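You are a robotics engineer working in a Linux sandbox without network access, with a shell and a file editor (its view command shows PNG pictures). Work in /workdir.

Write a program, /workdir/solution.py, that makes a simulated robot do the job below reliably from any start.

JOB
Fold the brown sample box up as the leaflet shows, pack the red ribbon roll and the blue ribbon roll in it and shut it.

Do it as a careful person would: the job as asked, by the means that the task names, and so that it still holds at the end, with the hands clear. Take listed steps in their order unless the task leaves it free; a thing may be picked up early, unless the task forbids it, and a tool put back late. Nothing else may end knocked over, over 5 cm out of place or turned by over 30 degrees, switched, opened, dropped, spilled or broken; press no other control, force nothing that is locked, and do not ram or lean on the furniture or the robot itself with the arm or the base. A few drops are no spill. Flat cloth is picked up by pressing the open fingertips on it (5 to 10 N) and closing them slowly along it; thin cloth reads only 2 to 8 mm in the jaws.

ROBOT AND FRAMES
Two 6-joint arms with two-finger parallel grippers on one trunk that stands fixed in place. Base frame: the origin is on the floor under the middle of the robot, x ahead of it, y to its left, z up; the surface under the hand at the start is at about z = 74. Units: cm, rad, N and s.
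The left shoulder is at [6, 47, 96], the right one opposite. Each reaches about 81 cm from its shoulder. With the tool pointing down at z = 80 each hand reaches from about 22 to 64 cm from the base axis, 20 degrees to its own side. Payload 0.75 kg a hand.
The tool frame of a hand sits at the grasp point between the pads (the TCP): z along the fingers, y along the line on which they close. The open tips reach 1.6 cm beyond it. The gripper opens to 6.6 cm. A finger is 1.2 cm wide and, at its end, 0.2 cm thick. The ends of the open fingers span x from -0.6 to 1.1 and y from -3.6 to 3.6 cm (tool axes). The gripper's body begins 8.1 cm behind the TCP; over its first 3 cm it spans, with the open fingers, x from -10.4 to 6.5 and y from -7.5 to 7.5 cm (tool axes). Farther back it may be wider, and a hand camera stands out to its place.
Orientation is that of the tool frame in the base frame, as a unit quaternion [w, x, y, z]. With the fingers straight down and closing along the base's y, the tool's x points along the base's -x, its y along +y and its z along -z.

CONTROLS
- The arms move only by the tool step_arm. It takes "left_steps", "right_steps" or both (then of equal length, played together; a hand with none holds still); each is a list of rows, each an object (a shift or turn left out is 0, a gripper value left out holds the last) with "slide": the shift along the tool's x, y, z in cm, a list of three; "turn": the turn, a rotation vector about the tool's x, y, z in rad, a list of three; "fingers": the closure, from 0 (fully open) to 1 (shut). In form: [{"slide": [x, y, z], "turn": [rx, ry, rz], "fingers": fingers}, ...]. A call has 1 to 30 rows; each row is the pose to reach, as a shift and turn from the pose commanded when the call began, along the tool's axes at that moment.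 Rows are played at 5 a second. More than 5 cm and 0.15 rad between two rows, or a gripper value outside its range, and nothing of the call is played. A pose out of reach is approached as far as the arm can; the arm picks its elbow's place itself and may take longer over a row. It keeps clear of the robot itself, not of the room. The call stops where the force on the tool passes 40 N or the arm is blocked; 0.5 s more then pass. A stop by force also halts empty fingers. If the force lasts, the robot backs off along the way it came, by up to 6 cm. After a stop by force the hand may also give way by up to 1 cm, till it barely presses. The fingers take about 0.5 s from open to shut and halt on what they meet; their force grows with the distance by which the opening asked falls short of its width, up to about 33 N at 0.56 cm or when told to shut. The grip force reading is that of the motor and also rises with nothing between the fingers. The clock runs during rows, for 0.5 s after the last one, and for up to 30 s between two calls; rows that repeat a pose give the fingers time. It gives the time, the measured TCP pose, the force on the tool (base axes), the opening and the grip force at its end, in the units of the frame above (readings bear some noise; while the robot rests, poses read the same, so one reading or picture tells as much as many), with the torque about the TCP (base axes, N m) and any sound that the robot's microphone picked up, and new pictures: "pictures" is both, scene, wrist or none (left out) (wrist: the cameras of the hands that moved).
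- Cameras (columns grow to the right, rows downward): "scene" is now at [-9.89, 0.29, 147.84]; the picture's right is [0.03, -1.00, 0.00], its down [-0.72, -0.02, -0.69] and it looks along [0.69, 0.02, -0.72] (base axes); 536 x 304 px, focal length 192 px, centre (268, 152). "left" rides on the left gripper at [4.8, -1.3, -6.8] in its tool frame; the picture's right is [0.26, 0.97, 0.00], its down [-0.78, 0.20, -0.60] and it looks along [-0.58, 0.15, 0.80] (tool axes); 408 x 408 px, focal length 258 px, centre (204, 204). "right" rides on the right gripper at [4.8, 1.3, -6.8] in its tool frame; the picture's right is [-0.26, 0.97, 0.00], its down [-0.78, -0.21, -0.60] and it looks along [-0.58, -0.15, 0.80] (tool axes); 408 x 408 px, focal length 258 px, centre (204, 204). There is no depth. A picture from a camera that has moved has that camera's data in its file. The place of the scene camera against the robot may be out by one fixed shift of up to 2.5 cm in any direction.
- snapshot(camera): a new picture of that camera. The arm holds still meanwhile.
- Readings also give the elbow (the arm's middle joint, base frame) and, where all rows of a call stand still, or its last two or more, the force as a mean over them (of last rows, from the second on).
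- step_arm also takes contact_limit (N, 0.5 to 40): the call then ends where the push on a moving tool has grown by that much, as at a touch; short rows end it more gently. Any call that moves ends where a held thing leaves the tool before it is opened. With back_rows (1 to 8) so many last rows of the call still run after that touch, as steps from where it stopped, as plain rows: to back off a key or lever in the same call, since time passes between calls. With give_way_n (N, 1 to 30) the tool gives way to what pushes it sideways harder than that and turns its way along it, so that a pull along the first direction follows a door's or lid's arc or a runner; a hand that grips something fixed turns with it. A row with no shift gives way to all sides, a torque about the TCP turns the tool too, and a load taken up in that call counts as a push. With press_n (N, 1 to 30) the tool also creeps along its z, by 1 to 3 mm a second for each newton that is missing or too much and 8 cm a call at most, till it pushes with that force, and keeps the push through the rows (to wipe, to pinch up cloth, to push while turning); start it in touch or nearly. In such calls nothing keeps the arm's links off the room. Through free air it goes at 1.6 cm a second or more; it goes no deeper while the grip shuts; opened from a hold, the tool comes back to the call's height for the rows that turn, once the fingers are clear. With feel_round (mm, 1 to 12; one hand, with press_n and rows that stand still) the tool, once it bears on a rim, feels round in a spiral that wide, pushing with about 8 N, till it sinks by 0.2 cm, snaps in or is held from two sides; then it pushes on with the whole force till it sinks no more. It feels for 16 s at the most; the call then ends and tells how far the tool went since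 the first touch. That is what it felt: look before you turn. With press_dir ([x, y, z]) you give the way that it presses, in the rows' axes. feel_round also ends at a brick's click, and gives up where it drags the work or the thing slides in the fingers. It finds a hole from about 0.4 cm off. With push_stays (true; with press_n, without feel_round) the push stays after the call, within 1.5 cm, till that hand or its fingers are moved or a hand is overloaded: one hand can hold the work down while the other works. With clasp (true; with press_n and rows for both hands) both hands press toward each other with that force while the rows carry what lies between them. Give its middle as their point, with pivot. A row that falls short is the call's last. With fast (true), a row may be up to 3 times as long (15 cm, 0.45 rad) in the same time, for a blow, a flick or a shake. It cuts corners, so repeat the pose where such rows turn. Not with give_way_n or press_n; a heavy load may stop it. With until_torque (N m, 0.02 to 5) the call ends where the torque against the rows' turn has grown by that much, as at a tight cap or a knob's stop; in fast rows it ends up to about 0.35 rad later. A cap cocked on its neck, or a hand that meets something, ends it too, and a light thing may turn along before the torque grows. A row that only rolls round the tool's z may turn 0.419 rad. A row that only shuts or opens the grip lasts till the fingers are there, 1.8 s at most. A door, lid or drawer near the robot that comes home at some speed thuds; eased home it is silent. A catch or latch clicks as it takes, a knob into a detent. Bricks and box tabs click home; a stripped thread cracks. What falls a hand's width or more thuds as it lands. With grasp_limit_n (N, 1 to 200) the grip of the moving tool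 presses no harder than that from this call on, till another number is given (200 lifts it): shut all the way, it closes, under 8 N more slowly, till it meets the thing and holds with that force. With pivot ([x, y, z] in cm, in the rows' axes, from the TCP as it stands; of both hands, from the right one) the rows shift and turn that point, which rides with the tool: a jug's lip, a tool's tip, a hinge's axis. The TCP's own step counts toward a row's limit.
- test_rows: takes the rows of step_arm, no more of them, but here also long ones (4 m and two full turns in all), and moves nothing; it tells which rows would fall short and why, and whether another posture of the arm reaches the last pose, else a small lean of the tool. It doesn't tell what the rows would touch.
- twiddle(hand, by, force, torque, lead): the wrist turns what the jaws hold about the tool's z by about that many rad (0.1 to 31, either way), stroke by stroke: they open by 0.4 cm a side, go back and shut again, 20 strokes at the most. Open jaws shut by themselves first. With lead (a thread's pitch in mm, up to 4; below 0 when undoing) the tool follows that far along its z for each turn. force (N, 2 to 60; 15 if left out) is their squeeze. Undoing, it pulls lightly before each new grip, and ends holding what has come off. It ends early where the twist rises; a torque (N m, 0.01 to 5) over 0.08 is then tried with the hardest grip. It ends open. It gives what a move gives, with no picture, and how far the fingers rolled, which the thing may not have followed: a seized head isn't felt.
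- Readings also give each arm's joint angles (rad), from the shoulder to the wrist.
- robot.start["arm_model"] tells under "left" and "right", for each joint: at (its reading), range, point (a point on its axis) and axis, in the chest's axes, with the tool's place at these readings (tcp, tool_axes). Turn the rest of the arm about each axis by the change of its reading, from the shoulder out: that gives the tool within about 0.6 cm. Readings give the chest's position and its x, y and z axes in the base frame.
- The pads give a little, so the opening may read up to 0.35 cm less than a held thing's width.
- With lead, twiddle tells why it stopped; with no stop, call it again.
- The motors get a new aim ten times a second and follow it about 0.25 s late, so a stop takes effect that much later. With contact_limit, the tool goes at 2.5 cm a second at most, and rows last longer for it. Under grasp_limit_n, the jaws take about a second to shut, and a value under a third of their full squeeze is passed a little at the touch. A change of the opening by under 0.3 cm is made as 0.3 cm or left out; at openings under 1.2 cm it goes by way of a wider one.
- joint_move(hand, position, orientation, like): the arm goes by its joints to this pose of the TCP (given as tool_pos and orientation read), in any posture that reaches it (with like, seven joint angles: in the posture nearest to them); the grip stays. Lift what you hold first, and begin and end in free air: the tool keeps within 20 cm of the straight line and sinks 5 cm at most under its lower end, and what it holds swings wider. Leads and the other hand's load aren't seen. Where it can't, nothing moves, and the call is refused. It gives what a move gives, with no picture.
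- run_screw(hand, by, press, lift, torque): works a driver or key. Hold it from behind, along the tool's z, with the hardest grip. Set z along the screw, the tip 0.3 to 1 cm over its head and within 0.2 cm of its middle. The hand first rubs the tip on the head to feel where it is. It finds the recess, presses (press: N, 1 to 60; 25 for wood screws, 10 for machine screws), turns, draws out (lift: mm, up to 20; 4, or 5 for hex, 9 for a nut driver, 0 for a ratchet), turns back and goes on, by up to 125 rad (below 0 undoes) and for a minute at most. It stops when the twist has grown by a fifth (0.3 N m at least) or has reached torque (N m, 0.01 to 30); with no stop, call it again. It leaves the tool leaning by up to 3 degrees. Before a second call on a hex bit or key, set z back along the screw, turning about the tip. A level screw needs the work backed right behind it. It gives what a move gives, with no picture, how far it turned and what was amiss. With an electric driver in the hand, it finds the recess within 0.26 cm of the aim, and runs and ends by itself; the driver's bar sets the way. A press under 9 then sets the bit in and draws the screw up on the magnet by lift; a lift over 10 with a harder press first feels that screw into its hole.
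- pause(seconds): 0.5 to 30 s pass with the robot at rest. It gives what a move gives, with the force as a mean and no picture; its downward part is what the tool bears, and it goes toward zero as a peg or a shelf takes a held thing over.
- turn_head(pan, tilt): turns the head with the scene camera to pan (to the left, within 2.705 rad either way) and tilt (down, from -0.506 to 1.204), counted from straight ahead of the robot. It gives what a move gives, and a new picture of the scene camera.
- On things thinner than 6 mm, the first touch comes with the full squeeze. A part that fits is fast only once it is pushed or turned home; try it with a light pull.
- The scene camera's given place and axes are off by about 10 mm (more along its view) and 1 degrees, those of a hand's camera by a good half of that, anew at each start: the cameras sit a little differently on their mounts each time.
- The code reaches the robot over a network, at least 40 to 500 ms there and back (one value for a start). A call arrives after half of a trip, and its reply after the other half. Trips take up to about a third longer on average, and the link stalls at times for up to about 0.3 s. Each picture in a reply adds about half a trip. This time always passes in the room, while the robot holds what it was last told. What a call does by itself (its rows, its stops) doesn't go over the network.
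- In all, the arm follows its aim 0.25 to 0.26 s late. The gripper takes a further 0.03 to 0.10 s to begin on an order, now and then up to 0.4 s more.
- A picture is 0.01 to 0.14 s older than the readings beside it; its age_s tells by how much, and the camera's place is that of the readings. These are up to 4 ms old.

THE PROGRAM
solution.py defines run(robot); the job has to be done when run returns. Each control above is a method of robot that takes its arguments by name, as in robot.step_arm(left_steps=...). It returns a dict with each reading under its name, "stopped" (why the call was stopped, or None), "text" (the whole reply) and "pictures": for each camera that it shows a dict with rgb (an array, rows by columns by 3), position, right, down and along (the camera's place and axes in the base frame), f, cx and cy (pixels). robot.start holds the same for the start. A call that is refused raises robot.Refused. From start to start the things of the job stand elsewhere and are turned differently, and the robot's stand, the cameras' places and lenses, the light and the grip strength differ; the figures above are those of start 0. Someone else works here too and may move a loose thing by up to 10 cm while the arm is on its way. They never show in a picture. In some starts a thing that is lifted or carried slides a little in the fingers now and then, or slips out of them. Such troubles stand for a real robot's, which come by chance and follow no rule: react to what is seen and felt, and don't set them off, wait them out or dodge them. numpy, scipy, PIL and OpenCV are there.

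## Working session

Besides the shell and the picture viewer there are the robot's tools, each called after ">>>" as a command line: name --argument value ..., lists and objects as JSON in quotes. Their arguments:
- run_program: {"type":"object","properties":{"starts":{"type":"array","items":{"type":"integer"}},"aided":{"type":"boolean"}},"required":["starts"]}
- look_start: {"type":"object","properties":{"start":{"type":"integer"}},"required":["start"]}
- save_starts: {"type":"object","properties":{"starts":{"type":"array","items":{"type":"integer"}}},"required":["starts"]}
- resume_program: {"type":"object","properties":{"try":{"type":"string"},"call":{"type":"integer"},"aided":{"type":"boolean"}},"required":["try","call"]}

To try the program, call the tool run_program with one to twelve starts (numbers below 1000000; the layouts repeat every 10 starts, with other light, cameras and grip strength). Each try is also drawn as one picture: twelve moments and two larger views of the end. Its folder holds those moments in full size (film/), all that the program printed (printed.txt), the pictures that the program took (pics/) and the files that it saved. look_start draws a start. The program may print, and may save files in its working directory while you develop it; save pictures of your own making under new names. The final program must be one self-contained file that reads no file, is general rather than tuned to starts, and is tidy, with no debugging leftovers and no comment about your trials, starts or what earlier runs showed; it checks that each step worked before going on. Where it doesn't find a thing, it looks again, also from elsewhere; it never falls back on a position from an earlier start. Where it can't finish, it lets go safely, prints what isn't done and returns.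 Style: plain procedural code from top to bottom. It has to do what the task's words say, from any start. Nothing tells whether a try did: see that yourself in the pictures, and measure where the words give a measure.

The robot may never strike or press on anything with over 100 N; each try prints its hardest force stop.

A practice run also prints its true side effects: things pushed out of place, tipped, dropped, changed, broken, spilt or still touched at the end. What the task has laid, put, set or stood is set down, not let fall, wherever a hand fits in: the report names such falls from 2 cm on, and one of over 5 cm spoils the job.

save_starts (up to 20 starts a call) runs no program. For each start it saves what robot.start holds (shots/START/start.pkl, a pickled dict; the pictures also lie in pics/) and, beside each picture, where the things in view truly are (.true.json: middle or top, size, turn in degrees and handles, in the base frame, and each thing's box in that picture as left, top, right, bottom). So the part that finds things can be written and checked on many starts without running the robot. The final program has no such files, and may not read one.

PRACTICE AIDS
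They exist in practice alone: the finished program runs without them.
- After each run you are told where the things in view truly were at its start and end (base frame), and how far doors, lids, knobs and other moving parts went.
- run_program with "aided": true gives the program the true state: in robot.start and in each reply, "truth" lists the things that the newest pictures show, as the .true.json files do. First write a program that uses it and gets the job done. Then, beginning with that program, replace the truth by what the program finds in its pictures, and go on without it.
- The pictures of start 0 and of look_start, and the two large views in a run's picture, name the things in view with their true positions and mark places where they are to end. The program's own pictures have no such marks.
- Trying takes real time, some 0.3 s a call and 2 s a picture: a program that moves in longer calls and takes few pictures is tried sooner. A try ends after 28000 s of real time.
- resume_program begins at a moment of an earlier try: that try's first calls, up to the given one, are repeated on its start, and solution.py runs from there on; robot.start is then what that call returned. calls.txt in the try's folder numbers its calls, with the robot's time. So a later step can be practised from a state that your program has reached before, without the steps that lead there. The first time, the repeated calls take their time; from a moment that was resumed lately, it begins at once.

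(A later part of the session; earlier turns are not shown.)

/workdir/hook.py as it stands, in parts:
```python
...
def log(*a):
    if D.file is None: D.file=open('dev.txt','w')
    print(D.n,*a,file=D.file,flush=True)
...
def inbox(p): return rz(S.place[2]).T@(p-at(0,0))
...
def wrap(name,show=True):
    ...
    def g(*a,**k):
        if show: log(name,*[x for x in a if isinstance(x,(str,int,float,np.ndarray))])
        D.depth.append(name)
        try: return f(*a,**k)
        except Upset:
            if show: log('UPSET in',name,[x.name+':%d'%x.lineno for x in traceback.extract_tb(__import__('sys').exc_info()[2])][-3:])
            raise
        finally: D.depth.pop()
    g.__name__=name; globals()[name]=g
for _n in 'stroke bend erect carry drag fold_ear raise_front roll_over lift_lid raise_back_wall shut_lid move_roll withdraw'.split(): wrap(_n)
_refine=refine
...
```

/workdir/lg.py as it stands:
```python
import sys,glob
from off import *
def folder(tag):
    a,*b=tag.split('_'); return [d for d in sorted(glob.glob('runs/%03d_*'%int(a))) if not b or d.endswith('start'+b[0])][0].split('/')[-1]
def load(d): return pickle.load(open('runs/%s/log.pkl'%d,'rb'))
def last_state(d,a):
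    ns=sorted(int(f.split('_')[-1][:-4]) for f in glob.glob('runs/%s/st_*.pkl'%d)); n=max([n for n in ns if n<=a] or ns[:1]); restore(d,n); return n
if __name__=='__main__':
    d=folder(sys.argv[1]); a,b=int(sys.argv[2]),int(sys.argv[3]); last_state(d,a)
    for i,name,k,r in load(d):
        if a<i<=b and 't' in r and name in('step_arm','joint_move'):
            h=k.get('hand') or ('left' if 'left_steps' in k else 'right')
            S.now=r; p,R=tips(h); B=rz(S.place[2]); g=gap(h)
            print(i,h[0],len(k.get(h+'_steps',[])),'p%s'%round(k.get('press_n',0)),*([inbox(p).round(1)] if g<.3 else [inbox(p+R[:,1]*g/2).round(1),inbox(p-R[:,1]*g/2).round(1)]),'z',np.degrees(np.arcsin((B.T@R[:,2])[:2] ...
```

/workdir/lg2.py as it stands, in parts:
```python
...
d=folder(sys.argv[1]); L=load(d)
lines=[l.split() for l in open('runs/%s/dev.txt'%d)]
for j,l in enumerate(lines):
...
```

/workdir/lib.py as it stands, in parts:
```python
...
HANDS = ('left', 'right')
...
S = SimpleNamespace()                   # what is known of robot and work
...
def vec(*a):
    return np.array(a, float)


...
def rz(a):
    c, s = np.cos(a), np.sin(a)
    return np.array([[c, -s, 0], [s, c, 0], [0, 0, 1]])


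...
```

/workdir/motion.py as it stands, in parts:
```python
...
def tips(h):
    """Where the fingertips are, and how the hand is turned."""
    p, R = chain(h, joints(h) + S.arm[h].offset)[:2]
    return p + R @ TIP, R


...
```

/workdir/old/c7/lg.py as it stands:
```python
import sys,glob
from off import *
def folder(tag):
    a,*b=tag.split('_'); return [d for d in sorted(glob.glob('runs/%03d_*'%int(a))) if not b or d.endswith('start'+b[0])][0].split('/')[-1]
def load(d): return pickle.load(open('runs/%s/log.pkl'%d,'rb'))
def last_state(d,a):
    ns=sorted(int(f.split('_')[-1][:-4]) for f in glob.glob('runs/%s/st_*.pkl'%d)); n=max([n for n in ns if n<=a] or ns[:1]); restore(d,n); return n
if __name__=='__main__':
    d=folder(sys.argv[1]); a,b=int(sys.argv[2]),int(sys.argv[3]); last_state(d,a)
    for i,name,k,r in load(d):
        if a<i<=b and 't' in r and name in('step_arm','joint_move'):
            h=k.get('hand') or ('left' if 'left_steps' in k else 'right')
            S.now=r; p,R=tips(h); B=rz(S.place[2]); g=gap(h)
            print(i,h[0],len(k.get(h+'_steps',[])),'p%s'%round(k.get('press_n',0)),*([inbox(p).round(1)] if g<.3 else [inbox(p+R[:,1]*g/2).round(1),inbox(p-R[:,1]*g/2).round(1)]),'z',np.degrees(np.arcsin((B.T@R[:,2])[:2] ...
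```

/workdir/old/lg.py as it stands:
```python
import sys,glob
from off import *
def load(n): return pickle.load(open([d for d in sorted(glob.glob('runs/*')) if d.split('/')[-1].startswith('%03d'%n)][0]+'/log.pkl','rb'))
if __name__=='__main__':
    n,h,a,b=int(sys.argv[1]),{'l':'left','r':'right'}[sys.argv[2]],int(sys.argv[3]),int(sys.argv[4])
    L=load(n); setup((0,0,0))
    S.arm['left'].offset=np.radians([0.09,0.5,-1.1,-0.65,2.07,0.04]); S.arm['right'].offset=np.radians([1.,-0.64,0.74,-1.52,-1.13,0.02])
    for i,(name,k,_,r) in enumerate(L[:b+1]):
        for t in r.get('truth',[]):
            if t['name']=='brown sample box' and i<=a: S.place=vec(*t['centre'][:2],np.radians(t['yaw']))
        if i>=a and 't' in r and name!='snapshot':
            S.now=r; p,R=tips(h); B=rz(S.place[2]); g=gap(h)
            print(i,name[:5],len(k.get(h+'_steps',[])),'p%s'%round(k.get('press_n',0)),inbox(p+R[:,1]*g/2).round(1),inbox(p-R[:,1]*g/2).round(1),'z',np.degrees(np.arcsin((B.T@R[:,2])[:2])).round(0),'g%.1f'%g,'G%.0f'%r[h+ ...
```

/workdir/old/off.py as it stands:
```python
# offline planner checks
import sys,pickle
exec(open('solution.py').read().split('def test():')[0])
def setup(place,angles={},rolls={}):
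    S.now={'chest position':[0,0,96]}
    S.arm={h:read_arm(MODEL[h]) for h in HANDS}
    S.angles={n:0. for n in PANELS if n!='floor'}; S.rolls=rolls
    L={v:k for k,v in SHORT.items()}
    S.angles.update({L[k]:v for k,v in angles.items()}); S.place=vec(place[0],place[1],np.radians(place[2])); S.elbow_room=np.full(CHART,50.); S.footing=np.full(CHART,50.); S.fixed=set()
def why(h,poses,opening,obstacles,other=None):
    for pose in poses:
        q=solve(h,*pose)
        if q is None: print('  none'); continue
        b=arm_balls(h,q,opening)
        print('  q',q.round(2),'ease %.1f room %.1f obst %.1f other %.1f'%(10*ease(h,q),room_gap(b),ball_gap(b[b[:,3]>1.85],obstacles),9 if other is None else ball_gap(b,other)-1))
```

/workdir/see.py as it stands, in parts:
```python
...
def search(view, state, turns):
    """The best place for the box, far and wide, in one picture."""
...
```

>>> run_program --starts '[1,7,6]' --aided true

```text
start 1: the program ran to its end; ended at 1764 s after 1063 calls; force stops 4, the hardest at 47 N; side effects: none; picture: runs/070_start1/film.png
truly, at the start (base frame, cm): brown sample box middle [45.9, 3.9, 74.1], turned -178.0 degrees; ribbon roll middle [35.3, 30.0, 74.9], turned -91.0 degrees; brown sample box inside top [45.9, 3.8, 74.3], turned -178.0 degrees; ribbon roll middle [47.2, 32.2, 74.9], turned -73.0 degrees; brown sample box right front ear middle [35.4, 14.3, 74.1], turned to -0.0 degrees (shut 90.0, open 0.0); brown sample box inner wall middle [45.3, 20.1, 74.1], turned to 0.0 degrees (shut 90.0, open 0.0); brown sample box wall top middle [45.4, 17.3, 74.1], turned to -0.0 degrees (shut 90.0, open 0.0); brown sample box front wall middle [45.5, 14.6, 74.1], turned to -0.0 degrees (shut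 90.0, open 0.0); brown sample box lid flap middle [47.2, -26.4, 74.1], turned to 0.0 degrees (shut 90.0, open 0.0); brown sample box right side middle [35.8, 3.5, 74.1], turned to -0.0 degrees (shut 90.0, open 0.0); brown sample box left front ear middle [55.6, 15.1, 74.1], turned to -0.0 degrees (shut 90.0, open 0.0); loom cam middle [45.8, -99.5, 74.6], turned 25.0 degrees
truly, at the end (base frame, cm): brown sample box middle [46.2, 0.7, 74.1], turned 175.0 degrees; ribbon roll middle [35.3, 30.0, 74.9], turned -91.0 degrees; brown sample box inside top [46.2, 0.5, 74.3], turned 175.0 degrees; ribbon roll middle [47.2, 32.2, 74.9], turned -73.0 degrees; brown sample box lid flap middle [43.8, -26.8, 82.9], turned to 47.0 degrees (shut 90.0, open 0.0); brown sample box right lid wing middle [37.5, -18.2, 79.6], turned to 95.5 degrees (shut 90.0, open 0.0); brown sample box lid middle [44.5, -19.2, 77.8], turned to 20.0 degrees (shut 90.0, open 0.0); brown sample box wall top middle [46.9, 8.5, 79.1], turned to 82.4 degrees (shut 90.0, open 0.0); brown sample box left lid wing middle [51.5, -19.3, 79.6], turned to 95.9 degrees (shut 90.0, open 0.0); brown sample box front wall middle [46.9, 8.8, 76.6], turned to 89.5 degrees (shut 90.0, open 0.0); brown sample box inner wall middle [46.8, 8.1, 76.7], turned to 96.7 degrees (shut 90.0, open 0.0); brown sample box right side middle [38.5, 1.3, 76.6], turned to 88.8 degrees (shut 90.0, open 0.0); brown sample box right back ear middle [40.5, -7.2, 76.7], turned to 79.5 degrees (shut 90.0, open 0.0); brown sample box back wall middle [45.3, -9.9, 74.4], turned to 4.7 degrees (shut 90.0, open 0.0); brown sample box left back ear middle [50.5, -8.1, 76.7], turned to 77.9 degrees (shut 90.0, open 0.0); brown sample box left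 side middle [53.9, 0.0, 76.6], turned to 88.8 degrees (shut 90.0, open 0.0)
truly, parts that move: brown sample box right front ear turns from 90 (shut) to 0 (open) degrees: -0 at the start, -17.9 to 156.8 on the way, 89.6 at the end; brown sample box inner wall turns from 90 (shut) to 0 (open) degrees: 0 at the start, -0.1 to 119.4 on the way, 96.7 at the end; brown sample box wall top turns from 90 (shut) to 0 (open) degrees: -0 at the start, -3.5 to 93 on the way, 82.4 at the end; brown sample box front wall turns from 90 (shut) to 0 (open) degrees: -0 at the start, -0.5 to 95.2 on the way, 89.5 at the end; brown sample box lid flap turns from 90 (shut) to 0 (open) degrees: 0 at the start, 0 to 143.2 on the way, 47 at the end; brown sample box right side turns from 90 (shut) to 0 (open) degrees: -0 at the start, -0 to 142.7 on the way, 88.8 at the end; brown sample box left front ear turns from 90 (shut) to 0 (open) degrees: -0 at the start, -14.3 to 152.3 on the way, 89.6 at the end; brown sample box right lid wing turns from 90 (shut) to 0 (open) degrees: 0 at the start, 0 to 167.9 on the way, 95.5 at the end
Stopped: the back wall is not folded - not done: fold back wall, pack rolls, shut box

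start 7: the program ran to its end; ended at 1608 s after 1048 calls; force stops 4, the hardest at 61 N; side effects: none; picture: runs/070_start7/film.png
truly, at the start (base frame, cm): brown sample box middle [44.5, -2.0, 74.1], turned -150.0 degrees; ribbon roll middle [39.6, 32.3, 74.9], turned -113.0 degrees; brown sample box inside top [44.6, -2.2, 74.3], turned -150.0 degrees; ribbon roll middle [56.7, 32.9, 74.9], turned -120.0 degrees; brown sample box right front ear middle [30.4, 2.2, 74.1], turned to -0.0 degrees (shut 90.0, open 0.0); brown sample box right side middle [35.8, -7.1, 74.1], turned to -0.0 degrees (shut 90.0, open 0.0); brown sample box front wall middle [39.2, 7.2, 74.1], turned to -0.0 degrees (shut 90.0, open 0.0); brown sample box wall top middle [37.8, 9.6, 74.1], turned to -0.0 degrees (shut 90.0, open 0.0); brown sample box inner wall middle [36.4, 12.0, 74.1], turned to 0.0 degrees (shut 90.0, open 0.0); brown sample box left front ear middle [47.9, 12.4, 74.1], turned to -0.0 degrees (shut 90.0, open 0.0); brown sample box right back ear middle [41.1, -16.2, 74.1], turned to 0.0 degrees (shut 90.0, open 0.0); brown sample box back wall middle [49.9, -11.2, 74.1], turned to -0.0 degrees (shut 90.0, open 0.0); brown sample box left side middle [53.3, 3.1, 74.1], turned to -0.0 degrees (shut 90.0, open 0.0); brown sample box left back ear middle [58.6, -6.1, 74.1], turned to 0.0 degrees (shut 90.0, open 0.0); brown sample box right lid wing middle [47.3, -24.8, 74.1], turned to 0.0 degrees (shut 90.0, open 0.0)
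truly, at the end (base frame, cm): brown sample box middle [44.3, 5.0, 74.1], turned 177.0 degrees; ribbon roll middle [39.6, 32.3, 74.9], turned -113.0 degrees; brown sample box inside top [44.3, 4.8, 74.3], turned 177.0 degrees; ribbon roll middle [56.7, 32.9, 74.9], turned -120.0 degrees; brown sample box lid flap middle [42.9, -22.6, 82.7], turned to 46.4 degrees (shut 90.0, open 0.0); brown sample box wall top middle [44.6, 12.8, 79.1], turned to 82.4 degrees (shut 90.0, open 0.0); brown sample box right lid wing middle [36.3, -14.2, 79.5], turned to 93.7 degrees (shut 90.0, open 0.0); brown sample box front wall middle [44.7, 13.1, 76.6], turned to 89.5 degrees (shut 90.0, open 0.0); brown sample box inner wall middle [44.6, 12.4, 76.7], turned to 96.7 degrees (shut 90.0, open 0.0); brown sample box lid middle [43.3, -15.0, 77.6], turned to 21.5 degrees (shut 90.0, open 0.0); brown sample box left front ear middle [49.4, 12.6, 76.7], turned to 89.7 degrees (shut 90.0, open 0.0); brown sample box right side middle [36.6, 5.3, 76.6], turned to 88.8 degrees (shut 90.0, open 0.0); brown sample box left lid wing middle [50.4, -14.9, 79.5], turned to 95.0 degrees (shut 90.0, open 0.0); brown sample box left side middle [52.0, 4.6, 76.6], turned to 88.8 degrees (shut 90.0, open 0.0); brown sample box right back ear middle [38.9, -3.1, 76.7], turned to 78.8 degrees (shut 90.0, open 0.0); brown sample box back wall middle [43.8, -5.6, 74.3], turned to 3.3 degrees (shut 90.0, open 0.0)
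truly, parts that move: brown sample box right front ear turns from 90 (shut) to 0 (open) degrees: -0 at the start, -6.6 to 152.1 on the way, 89.6 at the end; brown sample box right side turns from 90 (shut) to 0 (open) degrees: -0 at the start, -0 to 137.7 on the way, 88.8 at the end; brown sample box front wall turns from 90 (shut) to 0 (open) degrees: -0 at the start, -0.2 to 91.2 on the way, 89.5 at the end; brown sample box wall top turns from 90 (shut) to 0 (open) degrees: -0 at the start, -3.1 to 92.9 on the way, 82.4 at the end; brown sample box inner wall turns from 90 (shut) to 0 (open) degrees: 0 at the start, -0.1 to 123.9 on the way, 96.7 at the end; brown sample box left front ear turns from 90 (shut) to 0 (open) degrees: -0 at the start, -13.5 to 150.9 on the way, 89.7 at the end; brown sample box right back ear turns from 90 (shut) to 0 (open) degrees: 0 at the start, -6.6 to 154.5 on the way, 78.8 at the end; brown sample box back wall turns from 90 (shut) to 0 (open) degrees: -0 at the start, -1.2 to 20.5 on the way, 3.3 at the end
Stopped: the back wall is not folded - not done: fold back wall, pack rolls, shut box

start 6: the program ran to its end; ended at 1059 s after 693 calls; force stops 3, the hardest at 40 N; side effects: none; picture: runs/070_start6/film.png
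truly, at the start (base frame, cm): brown sample box middle [41.6, -20.1, 74.1], turned 130.0 degrees; ribbon roll middle [46.8, 2.8, 74.9], turned -171.0 degrees; brown sample box inside top [41.5, -20.2, 74.3], turned 130.0 degrees; ribbon roll middle [61.0, -5.5, 74.9], turned -121.0 degrees; brown sample box left back ear middle [40.1, -34.6, 74.1], turned to 0.0 degrees (shut 90.0, open 0.0); brown sample box back wall middle [33.5, -27.0, 74.1], turned to -0.0 degrees (shut 90.0, open 0.0); brown sample box right front ear middle [43.2, -5.4, 74.1], turned to -0.0 degrees (shut 90.0, open 0.0); brown sample box left lid wing middle [31.5, -40.6, 74.1], turned to 0.0 degrees (shut 90.0, open 0.0); brown sample box lid middle [25.8, -33.5, 74.1], turned to 0.0 degrees (shut 90.0, open 0.0); brown sample box left side middle [48.1, -27.8, 74.1], turned to -0.0 degrees (shut 90.0, open 0.0); brown sample box right side middle [35.0, -12.4, 74.1], turned to -0.0 degrees (shut 90.0, open 0.0); brown sample box right back ear middle [27.0, -19.2, 74.1], turned to 0.0 degrees (shut 90.0, open 0.0); brown sample box right lid wing middle [19.7, -26.8, 74.1], turned to 0.0 degrees (shut 90.0, open 0.0); box leaflet middle [61.7, -45.5, 87.3], turned -145.0 degrees; brown sample box front wall middle [49.7, -13.2, 74.1], turned to -0.0 degrees (shut 90.0, open 0.0); brown sample box wall top middle [51.8, -11.4, 74.1], turned to -0.0 degrees (shut 90.0, open 0.0)
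truly, at the end (base frame, cm): brown sample box middle [42.8, -9.4, 74.1], turned 165.0 degrees; ribbon roll middle [60.0, 7.7, 74.9], turned 169.0 degrees; brown sample box inside top [42.8, -9.5, 74.3], turned 165.0 degrees; ribbon roll middle [61.0, -5.5, 74.9], turned -120.0 degrees; brown sample box lid flap middle [34.8, -38.6, 74.2], turned to 0.0 degrees (shut 90.0, open 0.0); brown sample box lid middle [37.3, -29.3, 74.2], turned to -0.0 degrees (shut 90.0, open 0.0); brown sample box right lid wing middle [28.5, -27.2, 74.2], turned to 0.2 degrees (shut 90.0, open 0.0); brown sample box left lid wing middle [46.0, -32.1, 74.2], turned to 0.2 degrees (shut 90.0, open 0.0); brown sample box right back ear middle [35.5, -16.0, 76.9], turned to 78.3 degrees (shut 90.0, open 0.0); brown sample box back wall middle [40.0, -19.6, 74.2], turned to 0.0 degrees (shut 90.0, open 0.0); brown sample box left back ear middle [46.0, -19.0, 77.1], turned to 76.4 degrees (shut 90.0, open 0.0); brown sample box right front ear middle [37.8, 3.2, 76.6], turned to -4.7 degrees (shut 90.0, open 0.0); brown sample box inner wall middle [46.8, 5.1, 76.5], turned to 38.5 degrees (shut 90.0, open 0.0); brown sample box right side middle [35.2, -7.2, 76.6], turned to 82.5 degrees (shut 90.0, open 0.0); brown sample box left side middle [50.8, -11.5, 76.6], turned to 76.9 degrees (shut 90.0, open 0.0); brown sample box wall top middle [46.4, 3.6, 74.3], turned to 20.3 degrees (shut 90.0, open 0.0)
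truly, parts that move: brown sample box left back ear turns from 90 (shut) to 0 (open) degrees: 0 at the start, -14.8 to 151.3 on the way, 76.4 at the end; brown sample box back wall turns from 90 (shut) to 0 (open) degrees: -0 at the start, -0.2 to 0.4 on the way, 0 at the end; brown sample box right front ear turns from 90 (shut) to 0 (open) degrees: -0 at the start, -22 to 2.3 on the way, -4.7 at the end; brown sample box left lid wing turns from 90 (shut) to 0 (open) degrees: 0 at the start, 0 to 0.2 on the way, 0.2 at the end; brown sample box lid turns from 90 (shut) to 0 (open) degrees: 0 at the start, -0.4 to 0.1 on the way, -0 at the end; brown sample box left side turns from 90 (shut) to 0 (open) degrees: -0 at the start, -0 to 141.7 on the way, 76.9 at the end; brown sample box right side turns from 90 (shut) to 0 (open) degrees: -0 at the start, -0 to 144.3 on the way, 82.5 at the end; brown sample box right back ear turns from 90 (shut) to 0 (open) degrees: 0 at the start, -21.9 to 153.4 on the way, 78.3 at the end
Stopped: the right front ear is not folded - not done: fold ears, fold front, fold lid edges, fold back wall, pack rolls, shut box
```

```bash
cd /workdir && cat > dv.py <<'EOF'
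# compact view of dev.txt: dv.py RUN_START [from [to]]
import sys,glob,re
a,*b=sys.argv[1].split('_'); lo=int(sys.argv[2]) if len(sys.argv)>2 else 0; hi=int(sys.argv[3]) if len(sys.argv)>3 else 1e9
for d in sorted(glob.glob('runs/%03d_*'%int(a))):
    if b and not d.endswith('start'+b[0]): continue
    print('##',d); cur=''
    for l in open(d+'/dev.txt'):
        w=l.split()
        if not w or not w[0].isdigit(): print(l.rstrip()); continue
        if not lo<=int(w[0])<=hi: continue
        l=' '.join(w[1:])
        if w[1]=='look':
            m=re.match(r'look t\d+ (\(.*?\)) e\((.*?)\)(.*?)cpu\d+',l); e=[float(x) for x in m[2].split()]
            print(cur,'>',w[0],m[1],('e(%s)'%m[2] if max(abs(e[0]),abs(e[1]),abs(e[2])/4)>.55 else '')+m[3].rstrip()); cur=''
        elif w[1]=='STOP': cur+=' STOP@%s(%s)'%(w[0],re.search(r'\((\w+) hand\)|$',l)[1] or l[-60:])
        elif w[1]=='withdraw': cur+=' W'
        elif w[1]=='bent:': cur+=' ['+' '.join(x for x in w if '=' in x)+']'
        elif 'short' in w and 'box' in w: print(cur+'\n' if cur else '','  ',w[0],l,sep=' '); cur=''
        else: cur+=' '+l.replace('UPSET in','UP').replace("'",'')[:110]
    print(cur)
EOF
python dv.py 70_1; python dv.py 70_6
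```

```text
## runs/070_start1
 calibrated miss 0.23 [-0.5 0.2 -0.6 -0.5 2. 1.9] [ 1.2 0.5 -0.9 -1.9 -0.9 -0.7] stroke right side drag [-3. 0. 0.] > 76 (41.9 4.5 186) 
 > 105 (42.8 5.2 185)  RS=9/14
 stroke right side > 128 (43.8 5.1 186)  RS=21/26
 stroke right side > 152 (43.2 4.3 187)  RS=64/65
 bend right side 154 [RS=143 RFE=-18 RBE=-18] > 168 (43.2 4.3 187)  RS=81/81 RFE=-3/-3 RBE=-4/-3
 stroke left side carry [40. 0. 2.97] > 181 (39.9 -0.2 171) 
 > 214 (39.6 -1.0 169)  LS=16
 stroke left side > 240 (39.6 -0.1 167)  LS=25
 stroke left side > 268 (39.1 0.7 161)  LS=34
 stroke left side > 297 (39.0 0.2 160)  LS=72
 bend left side 154 [LS=141 LFE=-14 LBE=-14] > 312 (38.4 0.3 160)  LS=81
 stroke inner wall > 341 (38.4 -1.1 164)  IW=11/14
 stroke inner wall > 362 (38.0 -2.2 165)  IW=26/28
 carry [40. 0. 3.14] > 375 (39.8 -0.0 180) 
 fold_ear 1 1 > 385 (40.1 -0.8 180) 
 > 405 (40.2 -0.9 180)  RS=79/78 LFE=-5/-0 RBE=80/80
 fold_ear -1 1 > 425 (40.3 -1.0 180)  LS=74/77 LFE=-5/-0 LBE=76/78
 fold_ear 1 -1 > 434 (40.1 -0.7 180)  LFE=-1/-0
 > 444 (40.3 -0.2 180) 
 > 464 (40.4 -0.1 180)  RFE=82/81
 fold_ear -1 -1 > 484 (40.5 0.1 180)  LFE=78/78
 > 493 (40.3 -0.4 180) 
 erect 1 > 506 (40.0 -0.3 180)  RS=82
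 erect -1 > 519 (39.9 -0.4 180)  LS=81
 raise_front > 529 (40.2 0.2 180) 
 > 545 (40.1 0.4 181)  LS=75/78 FW=42/41 IW=18
 roll_over STOP@554(left) UP roll_over [strive:2087, strive:319, play:260] W > 565 (40.1 -0.1 180)  RS=79/78 LBE=76/78 FW=49/52 WT=-2/14 IW=47/23
 > 569 (40.2 -0.1 180)  WT=-2/14 IW=45/23
 erect 1 > 582 (39.8 0.0 181)  RS=82/82 WT=-1/14 IW=40/23
 erect -1 > 595 (39.3 -0.0 181)  LS=81 WT=3/14 IW=36/23
 roll_over > 605 (39.6 0.4 181)  LFE=79/80 RFE=76/80 WT=3/14 IW=36/23
 HEARD click, click > 659 (39.7 -0.0 185)  LS=88/90 RS=90/90 LFE=96/90 RFE=82/90 FW=88/89 WT=127/92 IW=49/87
 stroke left lid wing > 686 (36.5 -0.2 188)  LW=21/18
 stroke left lid wing > 711 (33.9 -0.5 190)  LW=29/28
 stroke left lid wing > 737 (32.4 -0.5 189)  LW=34/38
 stroke left lid wing > 762 (32.2 0.1 188)  LW=77/78
 bend left lid wing 168 [LW=168] > 778 (31.9 0.2 187)  LW=96/96
 stroke right lid wing carry [40. 0. 3.14] > 792 (40.0 0.0 180) 
 > 822 (41.5 -0.1 181)  RW=13/15
 stroke right lid wing > 846 (42.8 -0.7 180)  RW=24/25
 stroke right lid wing > 870 (43.7 -1.0 180)  RW=33/34
 stroke right lid wing > 895 (43.8 -1.2 180) e(0.1 0.6 0) RW=73/71
 bend right lid wing 168 [RW=168] > 911 (44.0 -1.2 181) e(0.2 0.6 1) RW=98/96
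 stroke lid flap > 941 (44.2 1.3 180) e(0.2 0.6 1) FL=10/15
 stroke lid flap > 962 (44.8 3.3 178) e(0.2 0.7 1) FL=22/27
 stroke lid flap > 983 (45.2 3.5 176) e(0.2 0.7 1) FL=59/81
 lift_lid > 993 (45.5 2.6 176)  FL=63/81
 > 1004 (45.7 2.4 175)  WT=90/82 IW=90/97 BW=6/5 LID=19/21 FL=46/47
 raise_back_wall STOP@1006(right) UP raise_back_wall [push_lid:1720, follow:266, play:260] W > 1017 (45.6 2.5 176) e(0.2 0.6 1) WT=90/82 IW=90/97
 raise_back_wall > 1027 (46.0 1.8 176)  WT=90/82 IW=90/97
 STOP@1029(right) UP raise_back_wall [push_lid:1720, follow:266, play:260] W > 1040 (46.0 1.9 176) e(0.2 0.6 1) WT=90/82 IW=90/97
 raise_back_wall > 1050 (46.4 1.2 176)  WT=90/82 IW=90/97
 STOP@1052(right) UP raise_back_wall [push_lid:1720, follow:266, play:260] W > 1063 (46.4 1.3 176) e(0.2 0.6 1) WT=90/82 IW=90/97
 W end real 859
## runs/070_start6
 BOX MOVED REFUSED joint_move it found no way there; nothing moved calibrated miss 0.31 [ 0.1 0.1 -0.4 -0.1 0.1 -0.4] [ 0.5 -0. 0.3 -2.1 -0.5 -4.9] move_roll red [60. 8. 74.] > 137 (40.9 -19.1 494) 
 > 141 (40.9 -19.1 494) 
 > 145 (40.9 -19.2 494) 
 > 149 (40.9 -19.2 494) 
 stroke left side > 178 (40.6 -19.3 492) 
 stroke left side > 209 (40.4 -19.3 490)  LS=17/18
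 stroke left side > 235 (40.2 -18.9 489)  LS=28/28
 stroke left side > 264 (40.9 -18.5 488)  LS=72/72
 bend left side 154 [LS=142 LFE=-15 LBE=-15] > 279 (40.1 -18.4 488)  LS=82/81
 stroke right side STOP@298(right) UP stroke [stroke:1320, nudge:276, play:260] W > 305 (41.8 -19.3 492)  RS=3/3
 stroke right side STOP@323(right) UP stroke [stroke:1320, nudge:276, play:260] W > 330 (43.0 -19.6 495) 
 stroke right side > 361 (42.4 -19.7 500)  RS=17/21
 stroke right side > 386 (41.9 -19.7 505)  RS=23/28
 stroke right side > 414 (41.1 -19.6 507)  RS=72/72
 bend right side 154 [RS=144 RFE=-22 RBE=-22] > 429 (41.1 -20.0 507)  RS=82/82 RFE=-6/-7 RBE=-6/-7
 stroke inner wall carry [ 40. -14. 3.31] > 442 (39.8 -14.0 550) 
 > 472 (39.8 -14.4 553)  IW=3/17
 stroke inner wall > 502 (40.5 -14.5 556)  IW=10/28
 stroke inner wall > 530 (40.0 -14.2 558)  WT=0/26 IW=72/47
 carry [40. -8. 3.14] > 543 (39.7 -7.8 541)  RFE=-2/-7 LBE=0/0 WT=0/26 IW=71/47
 fold_ear 1 1 > 553 (40.3 -8.9 540)  WT=0/24 IW=64/43
 > 573 (40.4 -9.0 540)  RS=77/78 RBE=74/79 WT=0/24 IW=63/43
 fold_ear -1 1 > 593 (40.5 -9.2 540)  LS=76/77 LFE=8/0 LBE=74/77 RBE=74/79 WT=0/24 IW=62/42
 fold_ear 1 -1 > 602 (40.0 -8.5 541)  LFE=-3 RFE=-2/-6 RBE=75/79 WT=0/24 IW=59/42
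 > 612 (40.1 -8.2 541)  RFE=-2/-6 RBE=74/79 WT=0/24 IW=66
 > 628 (43.3 -9.5 527)  RS=75/74 RBE=74/79 WT=0/20 IW=63
 fold_ear 1 -1 > 642 (45.2 -10.3 510)  RS=82/83 RBE=79/79 WT=0/20 IW=58
 fold_ear 1 -1 score -0.0 margin -0.0 left UP fold_ear [push_along:1419, feasible:2079, feasible:1077] W > 650 (42.4 -10.8 511)  WT=0/21 IW=57/38
 fold_ear 1 -1 carry [40. -8. 3.14] > 663 (39.7 -7.8 540)  RBE=74/78 WT=0/21 IW=54/38
 > 673 (39.8 -7.6 541)  RS=86/83 RBE=73/78 WT=0/21 IW=59
 STOP@681(left) UP fold_ear [strive:2087, strive:319, play:260] W > 693 (42.7 -9.5 525)  RS=82/82 WT=0/20 IW=57/38
 W end real 517
```

```bash
cd /workdir && python dv.py 70_7 | cut -c1-150; python lg.py 70_1 993 1008; ls runs/070_start1/pics | tail -5; cat vw.py
```

```text
## runs/070_start7
 calibrated miss 0.24 [ 0.1 0. -0.1 0.6 -0.8 2.7] [ 0.3 0.1 0.2 -1.9 -0. 0.8] stroke left side > 92 (45.5 -1.0 209) 
 stroke left side STOP@114(left) UP stroke [stroke:1320, nudge:276, play:260] W > 122 (42.9 -4.0 212)  LS=5/5
 stroke left side > 156 (41.8 -2.9 209)  LS=20/21
 stroke left side > 184 (41.3 -2.9 210)  LS=30/31
 stroke left side > 213 (40.9 -1.8 211)  LS=67/68
 bend left side 154 [LS=141 LFE=-14 LBE=-14] > 229 (40.3 -1.8 211)  LS=82/81
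 stroke right side > 262 (39.5 -1.0 212)  RS=15/18
 stroke right side > 287 (39.0 -0.6 212)  RS=26/29
 stroke right side > 315 (38.9 -1.7 210)  RS=64/64
 bend right side 154 [RS=138 RFE=-7 RBE=-7] > 331 (38.9 -1.2 209)  RS=80/79
 stroke inner wall carry [40. 0. 3.14] > 344 (39.8 -0.1 180) 
 > 373 (39.8 -0.6 181)  IW=19/18
 stroke inner wall > 394 (40.0 -2.2 182)  IW=27/28
 fold_ear 1 1 > 404 (40.3 -2.8 182) 
 > 424 (40.4 -2.9 182)  RS=75/74 RBE=76/79
 fold_ear -1 1 > 444 (40.5 -3.0 182)  LS=75/76 LBE=75/77 RBE=74/79
 fold_ear 1 -1 > 453 (40.3 -2.7 183)  RBE=75/79
 > 463 (40.4 -2.4 182)  RBE=74/79
 > 483 (40.5 -2.4 182)  RFE=76/78 RBE=74/79
 fold_ear -1 -1 > 503 (40.6 -2.2 182)  LFE=77/77 RBE=73/79
 > 512 (40.4 -2.6 183)  RBE=74/79
 erect 1 > 525 (40.0 -2.5 183)  RS=80
 erect -1 > 538 (39.7 -2.5 183)  LS=82 RBE=74/79
 raise_front > 548 (39.9 -2.2 183)  RBE=73/79
 > 565 (39.9 -2.1 183)  LS=76/77 RBE=74/79 FW=40/39
 roll_over HEARD click, click > 622 (39.6 -2.3 184)  LS=89/90 RS=90/90 LFE=87/90 RFE=98/90 RBE=77/78 FW=88/89 WT=114/91 IW=63/88
 stroke left lid wing > 646 (39.2 -2.2 183) 
 stroke left lid wing > 673 (35.9 -2.7 187)  LW=17/19
 stroke left lid wing > 697 (35.4 -2.2 183)  LW=28/27
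 stroke left lid wing > 721 (34.1 -2.0 182)  LW=40/39
 stroke left lid wing > 748 (32.6 -2.2 183)  LW=75/73
 bend left lid wing 168 [LW=168] > 765 (32.5 -2.3 182)  LW=96/95
 stroke right lid wing carry [40. 0. 3.14] > 779 (39.8 -0.1 180)  RBE=73/78
 > 809 (41.1 -0.2 182)  RBE=73/78 RW=15/17
 stroke right lid wing > 831 (41.9 -0.1 183)  RBE=73/78 RW=27/28
 stroke right lid wing > 855 (42.5 -0.0 183)  RBE=71/78 RW=73/71
 bend right lid wing 168 [RW=166] > 871 (42.6 -0.1 183)  RBE=72/78 RW=96/94
 stroke lid flap > 899 (42.5 2.3 182)  FL=11/14
 stroke lid flap > 920 (43.1 4.1 180)  FL=23/26
 stroke lid flap > 942 (43.8 5.6 178)  FL=34/39
 stroke lid flap > 968 (44.0 6.1 176)  FL=72/76
 lift_lid > 978 (44.2 5.7 176) 
 > 989 (44.4 5.5 176)  WT=90/82 IW=90/97 LID=23/23 FL=45/46
 raise_back_wall STOP@991(right) UP raise_back_wall [push_lid:1720, follow:266, play:260] W > 1002 (44.1 5.6 176)  WT=90/82 IW=90/97
 raise_back_wall > 1012 (44.5 5.1 176)  WT=90/82 IW=90/97
 STOP@1014(right) UP raise_back_wall [push_lid:1720, follow:266, play:260] W > 1025 (44.3 5.2 177)  WT=90/82 IW=90/97
 raise_back_wall > 1035 (44.5 4.8 177)  WT=90/82 IW=90/97
 STOP@1037(right) UP raise_back_wall [push_lid:1720, follow:266, play:260] W > 1048 (44.3 4.9 177)  WT=90/82 IW=90/97
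 W end real 790
994 r 0 p0 [ 0.  30.5 11.2] [ 0.  36.2  8.4] z [ -0. -26.] g6.3 F [6. 2. 1.] 
995 r 7 p0 [-0.1 27.3  2.8] [-0.1 31.3  0.8] z [  0. -27.] g4.5 F [5. 1. 3.] 
996 r 5 p0 [-0.2 29.2  1.8] z [ -0. -27.] g0.2 F [6. 3. 3.] 
997 r 20 p0 [-0.1 14.4 20.5] z [1. 8.] g0.2 F [ 11.  14. -11.] 
998 r 9 p0 [-0.  23.9 14.2] z [0. 2.] g0.2 F [-9. -8. -2.] 
999 r 3 p0 [ 0.  20.6 14.1] [ 0.1 27.2 14.3] z [0. 2.] g6.6 F [ 4.  3. -1.] 
1000 r 5 p0 [ 0.2 20.6 21.3] [ 0.1 27.1 21.5] z [0. 2.] g6.6 F [-1. -0. -4.] 
1001 r 0 p0 [ 6.7 40.  25.6] [13.1 38.9 24.4] z [-13. -59.] g6.6 F [-5.  1. -0.] 
1005 r 0 p0 [ 0.1 32.7  9.1] [ 0.2 38.1  5.4] z [ -0. -35.] g6.6 F [6. 1. 2.] 
1006 r 8 p0 [ 0.1 31.4  3.9] [ 0.2 36.7  0.1] z [ -0. -35.] g6.5 F [1. 1. 5.] STOP
1007 l 3 p0 [ 0.6 -1.5  0.5] [-0.9 -1.5  0.6] z [-2. 18.] g1.5 F [ 2. -2.  1.] 
1008 l 10 p0 [ 0.4 -2.8 12.5] [-1.1 -2.8 12.6] z [-4. 18.] g1.5 F [ 0.  0. -4.] 
981_scene.png
998_scene.json
998_scene.png
999_left.json
999_left.png
import sys,glob,cv2,numpy as np
from mont import mont
# vw.py run cols scale crop(x0,y0,x1,y1 or -) ids...
d=[x for x in sorted(glob.glob('/workdir/runs/*')) if x.split('/')[-1].startswith('%03d'%int(sys.argv[1]))][0]
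cols=int(sys.argv[2]); sc=float(sys.argv[3]); crop=None if sys.argv[4]=='-' else [int(v) for v in sys.argv[4].split(',')]
fs=sorted(glob.glob(d+'/pics/*.png'),key=lambda f:int(f.split('/')[-1].split('_')[0]))
if len(sys.argv)==5: print([f.split('/')[-1][:-4] for f in fs]); sys.exit()
ims=[]
for i in sys.argv[5:]:
    for f in fs:
        if int(f.split('/')[-1].split('_')[0])==int(i):
            im=cv2.imread(f)
            if crop: im=im[crop[1]:crop[3],crop[0]:crop[2]]
            im=cv2.resize(im,None,fx=sc,fy=sc,interpolation=cv2.INTER_CUBIC); cv2.putText(im,i,(3,14),0,.5,(0,255,255),1); ims.append(im)
mont(ims,'v/a.png',cols,1)
```

```bash
cd /workdir && ls runs/059_start1 | head; grep -n "flap" runs/059_start1/solution.py | tail -12; sed -n '/^def test/,$p' runs/059_start1/solution.py | head -50; cat runs/059_start1/printed.txt | cut -c1-170 | head -40
```

```text
calls.txt
film
film.png
log.pkl
pics
printed.txt
solution.py
851:    R, p = panel_frames(S.place, {**S.angles, 'back wall': back, 'lid': total - back, 'lid flap': flap})[name]
877:def plan_raise(hold, last_flap=35):
878:    """Take the flap by its faces and lead it up till the back wall stands."""
881:    flaps = np.linspace(S.angles['lid flap'], last_flap, 7)
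886:                for total, flap in zip(totals, flaps):
887:                    point, panel = lid_spot('lid flap', total, flap, x, 30.3)
914:    """Shut fingers push the flap in and take it down behind the front wall."""
915:    total, flap = S.angles['back wall'] + S.angles['lid'], S.angles['lid flap']
916:    states = [(total, flap - 30), (total, flap), (158, (flap + 108) / 2), (159, 108), (163, 108), (168, 106)]
922:                poses = [(lid_spot('lid flap', *state, 0, 30.5, -.15)[0], R) for state in states]
933:SHORT={'left side':'LS','right side':'RS','left front ear':'LFE','right front ear':'RFE','left back ear':'LBE','right back ear':'RBE','front wall':'FW','wall top':'WT','inner wall':'IW','back wall':'BW','lid':'LID','left lid wing':'LW','right lid wing':'RW','lid flap':'FL'}
994:    point,panel=lid_spot('lid flap',42,55,r.info[0],30.3)
def test():
    tr('start','left','right','scene')
    S.angles.update({'front wall':90,'inner wall':91,'wall top':88,'right front ear':90,'left front ear':90,'right back ear':82})
    S.rolls={'a':(35.3,30),'b':(47.2,32.2)}
    carry(vec(41,-3,np.pi)); look('left'); look('right')
    hold=plan_tray_hold('left'); r=plan_raise(hold,28); h=r.h
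    print(hold.info,r.score,r.info)
    hold_down(hold)
    tip,R=r.poses[0]
    goto(h,tip-9*R[:,2],R); follow(h,[(tip-4*R[:,2],R),(tip,R)],1.5,gaps=3)
    nudge(h,gaps=0,hold=4,grasp_limit_n=200)
    brief(h,N,'scene')
    for pose in r.poses[1:]:
        strive(h,*pose,0,1,1.5); brief(h,N,'scene')
    point,panel=lid_spot('lid flap',42,55,r.info[0],30.3)
    R=about(panel[:,2],r.info[1])@frame(-panel[:,1],r.info[2]*panel[:,2])
    follow(h,[(point,R)],1.5); brief(h,N,'scene')
    nudge(h,gaps=FULL_GAP,hold=2); brief(h,N,'scene')
    follow(h,[(point-7*R[:,2],R)],1.5)
    look(h); tr('up','left','right','scene')
    c=plan_close(hold); print(c.score,c.info)
    tip,R=c.poses[0]
    goto(h,tip+way(0,3,9),R); follow(h,[(tip+way(0,3,0),R),(tip,R)],1.5,gaps=FULL_GAP)
    for pose,total in zip(c.poses[1:],c.totals[1:]):
        strive(h,*pose,FULL_GAP,1,1.5); print(round(total),end=': '); brief(h,N,'scene')
        if total==110: let_up(hold.h); follow(hold.h,[(tips(hold.h)[0]+way(0,-14,3),tips(hold.h)[1])]); brief(h,N,'scene',hold.h)
    tr('end','left','right','scene')
start 3 box [44.7, -2.8, 74.2] -177.0 0 LS=89 RS=89 LBE=80 FW=89 WT=88 IW=92 LW=94 RW=98 FL=98 |
carry left 1.5
  look 11 [41.2 -2.7] -178
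  look 13 [41.2 -2.7] -178
(15, 0, 270, 113) 1.5 (0, 0, 1)
24 [ 0.  28.7  1.9] g0.2 [-0.  1.  8.] t 0 BW=0 LID=-0 LW=94 RW=98 FL=100
27 [-0.  28.1  6.3] g0.2 [-1.  2. -5.] t 0 BW=8 LID=7 LW=94 RW=98 FL=85
30 [-0.1 26.7 10.2] g0.2 [-1.  4. -5.] t 0 BW=14 LID=14 LW=94 RW=98 FL=72
33 [-0.1 24.2 13.9] g0.2 [-2.  2. -4.] t 0 BW=18 LID=26 LW=94 RW=98 FL=56
36 [-0.1 20.9 16.9] g0.2 [ 6.  6. -3.] t 0 BW=24 LID=35 LW=94 RW=98 FL=41
39 [ 0.  17.5 19.3] g0.2 [ 8.  8. -4.] t 0 LID=33 LW=94 RW=98 FL=29
42 [-0.  13.8 21. ] g0.2 [ 7.  8. -5.] t 0 BW=54 LID=27 LW=94 FL=19
45 [-0.1 23.  15.6] g0.2 [-7. -4.  0.] t 0 BW=26 LID=24 LW=94 RW=98 FL=48
48 [-0.  22.8 15.6] g6.5 [-7. -4. -0.] t 0 BW=18 LID=14 LW=94 RW=98 FL=52
  look 51 [41.6 -3.4] -178 LBE=81 BW=18 LID=14 FL=52
up 54 box [41.6, -3.4, 74.1] -178.0 0 LS=89 RS=89 LBE=81 WT=88 IW=92 BW=18 LID=14 LW=94 RW=98 FL=52 | LFE RFE RBE FW
1.5 (0, -1)
40: 59 [-0.  26.1  8.4] g6.5 [ 2.  1. -5.] t 0 BW=24 LID=19 LW=94 RW=98 FL=52
80: 62 [-0.  14.5 15.5] g6.5 [ 1.  2. -4.] t 0 BW=57 LID=31 LW=94 RW=98 FL=52
95: 65 [-0.2 10.2 15.7] g6.5 [7. 5. 1.] t 0 BW=69 LID=34 LW=94 RW=98 FL=52
110: 68 [-0.1  7.5 13.3] g6.5 [6. 4. 1.] t 0 BW=82 LID=34 LW=94 RW=98 FL=52
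75 [-0.2  7.3 13.2] g6.5 [4. 3. 2.] t 0 BW=48 LID=19 LW=94 RW=98 FL=52
122: 78 [-0.2  6.3 10.9] g6.5 [6. 5. 2.] t 0 BW=48 LID=18 LW=94 RW=98 FL=52
135: 81 [0.  5.9 8.3] g6.5 [-1.  1.  2.] t 0 BW=46 LID=18 LW=94 RW=98 FL=52
147: 84 [-0.   6.3  6.4] g6.5 [-1. -1.  3.] t 0 BW=41 LID=17 LW=94 RW=98 FL=59
158: 87 [-0.   6.2  5.2] g6.5 [4. 3. 4.] t 0 BW=36 LID=16 LW=94 RW=98 FL=61
end 90 box [40.4, 12.5, 74.1] -176.0 0 LS=89 RS=89 WT=87 IW=92 BW=36 LID=16 LW=94 RW=98 FL=61 | LFE RFE LBE RBE FW
```

```bash
cd /workdir && cat > m4.py <<'EOF'
from lg import *
d=folder(sys.argv[1]); a,b=int(sys.argv[2]),int(sys.argv[3]); last_state(d,a); B=rz(S.place[2]).T
for i,name,k,r in load(d):
    if a<=i<=b and 't' in r:
        S.now=r; print(i,name,*['%s %s z%s F%s |'%(h[0],inbox(tips(h)[0]).round(1),(B@tips(h)[1][:,2]).round(2),(B@vec(*r[h+'_force'])).round(0)) for h in HANDS])
EOF
python m4.py 70_1 993 999;  python m4.py 70_7 979 984; grep -E "^(99[3-9]) " runs/070_start1/calls.txt | cut -c1-200; python - <<'EOF'
import pickle
L=pickle.load(open('/workdir/runs/070_start1/log.pkl','rb'))
for i,n,k,r in L:
    if i in(997,): print(r['text'][:900])
EOF
```

```text
994 joint_move l [ 0.2 -1.9  0.6] z[-0.02  0.3  -0.95] F[ 4. -3. 22.] | r [ 0.  33.3  9.8] z[-0.   -0.44 -0.9 ] F[6. 2. 1.] |
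995 step_arm l [ 0.2 -1.9  0.6] z[-0.02  0.3  -0.95] F[ 6. -6. 24.] | r [-0.1 29.3  1.8] z[ 0.   -0.45 -0.89] F[5. 1. 3.] |
996 step_arm l [ 0.2 -1.9  0.4] z[-0.02  0.3  -0.95] F[ 6. -6. 23.] | r [-0.2 29.2  1.8] z[-0.   -0.45 -0.89] F[6. 3. 3.] |
997 step_arm l [ 0.  -1.5  0.9] z[-0.03  0.31 -0.95] F[ 5. -4. 24.] | r [-0.1 14.4 20.5] z[ 0.01  0.14 -0.99] F[ 11.  14. -11.] |
998 step_arm l [-0.  -1.5  0.5] z[-0.04  0.31 -0.95] F[ 8. -6. 25.] | r [-0.  23.9 14.2] z[ 0.    0.03 -1.  ] F[-9. -8. -2.] |
999 step_arm l [-0.1 -1.5  0.5] z[-0.04  0.31 -0.95] F[ 7. -5. 24.] | r [ 0.1 23.9 14.2] z[ 0.01  0.03 -1.  ] F[ 4.  3. -1.] |
979 joint_move l [ 0.1 -1.6  0.6] z[-0.03  0.29 -0.96] F[ 4. -5. 24.] | r [-0.1 31.2 10.6] z[-0.   -0.26 -0.97] F[6. 3. 0.] |
980 step_arm l [ 0.1 -1.6  0.6] z[-0.03  0.29 -0.96] F[ 5. -4. 26.] | r [ 0.1 28.8  2. ] z[ 0.   -0.26 -0.96] F[5. 4. 2.] |
981 step_arm l [ 0.1 -1.6  0.6] z[-0.03  0.29 -0.96] F[ 4. -4. 23.] | r [-0.1 28.8  2.1] z[-0.   -0.26 -0.96] F[6. 5. 1.] |
982 step_arm l [-0.  -1.3  0.8] z[-0.03  0.3  -0.95] F[ 7. -4. 25.] | r [-0.2 14.4 20.4] z[ 0.01  0.14 -0.99] F[ 11.  15. -12.] |
983 step_arm l [-0.1 -1.3  0.5] z[-0.03  0.3  -0.95] F[ 8. -5. 25.] | r [-0.  23.9 14.1] z[ 0.    0.03 -1.  ] F[-9. -9. -2.] |
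984 step_arm l [-0.1 -1.3  0.5] z[-0.03  0.3  -0.95] F[ 3. -2. 26.] | r [ 0.  24.1 14.3] z[ 0.01  0.03 -1.  ] F[-3. -3. -2.] |
993 1643.9 s snapshot
994 1646.2 s joint_move
995 1648.3 s step_arm
996 1650.3 s step_arm
997 1655.1 s step_arm
998 1657.6 s step_arm
999 1659.8 s step_arm
t: 1655.1
left_tool_pos: [45.54, 4.43, 76.31]
left_orientation: [-0.099, -0.66, 0.733, -0.134]
left_force: [-4.7, 4.0, 24.5]
left_mean force: [-4.22, 4.64, 26.33]
left_still pressing with: 23
left_moment: [0.07, 0.18, -0.06]
left_finger_gap: 0.0
left_grip_force: 0.0
left_joint angles: [0.747, 0.892, 0.0, 1.204, 0.307, 0.815, 2.025]
left_elbow: [25.88, 28.6, 110.19]
right_tool_pos: [44.95, -12.32, 96.09]
right_orientation: [-0.027, 0.054, 0.996, -0.066]
right_force: [-12.2, -12.7, -10.7]
right_mean force: [-11.01, -10.96, -10.52]
right_moment: [0.09, -0.14, 0.02]
right_finger_gap: 0.17
right_grip_force: 33.4
right_joint angles: [0.747, 0.752, 0.0, 0.75, -0.052, 1.772, 0.848]
right_elbow: [24.22, -30.11, 113.79]
right joints allow a turn about the tool's z of: [2.094, -3.84]
chest position: [-0.02, 0.02, 96.01]
chest axes: [[1.0, 0.0, 0.0003], [0.0, 1.0, 0.0], [-0.0003, 0.0, 1.0]]
head pan
```

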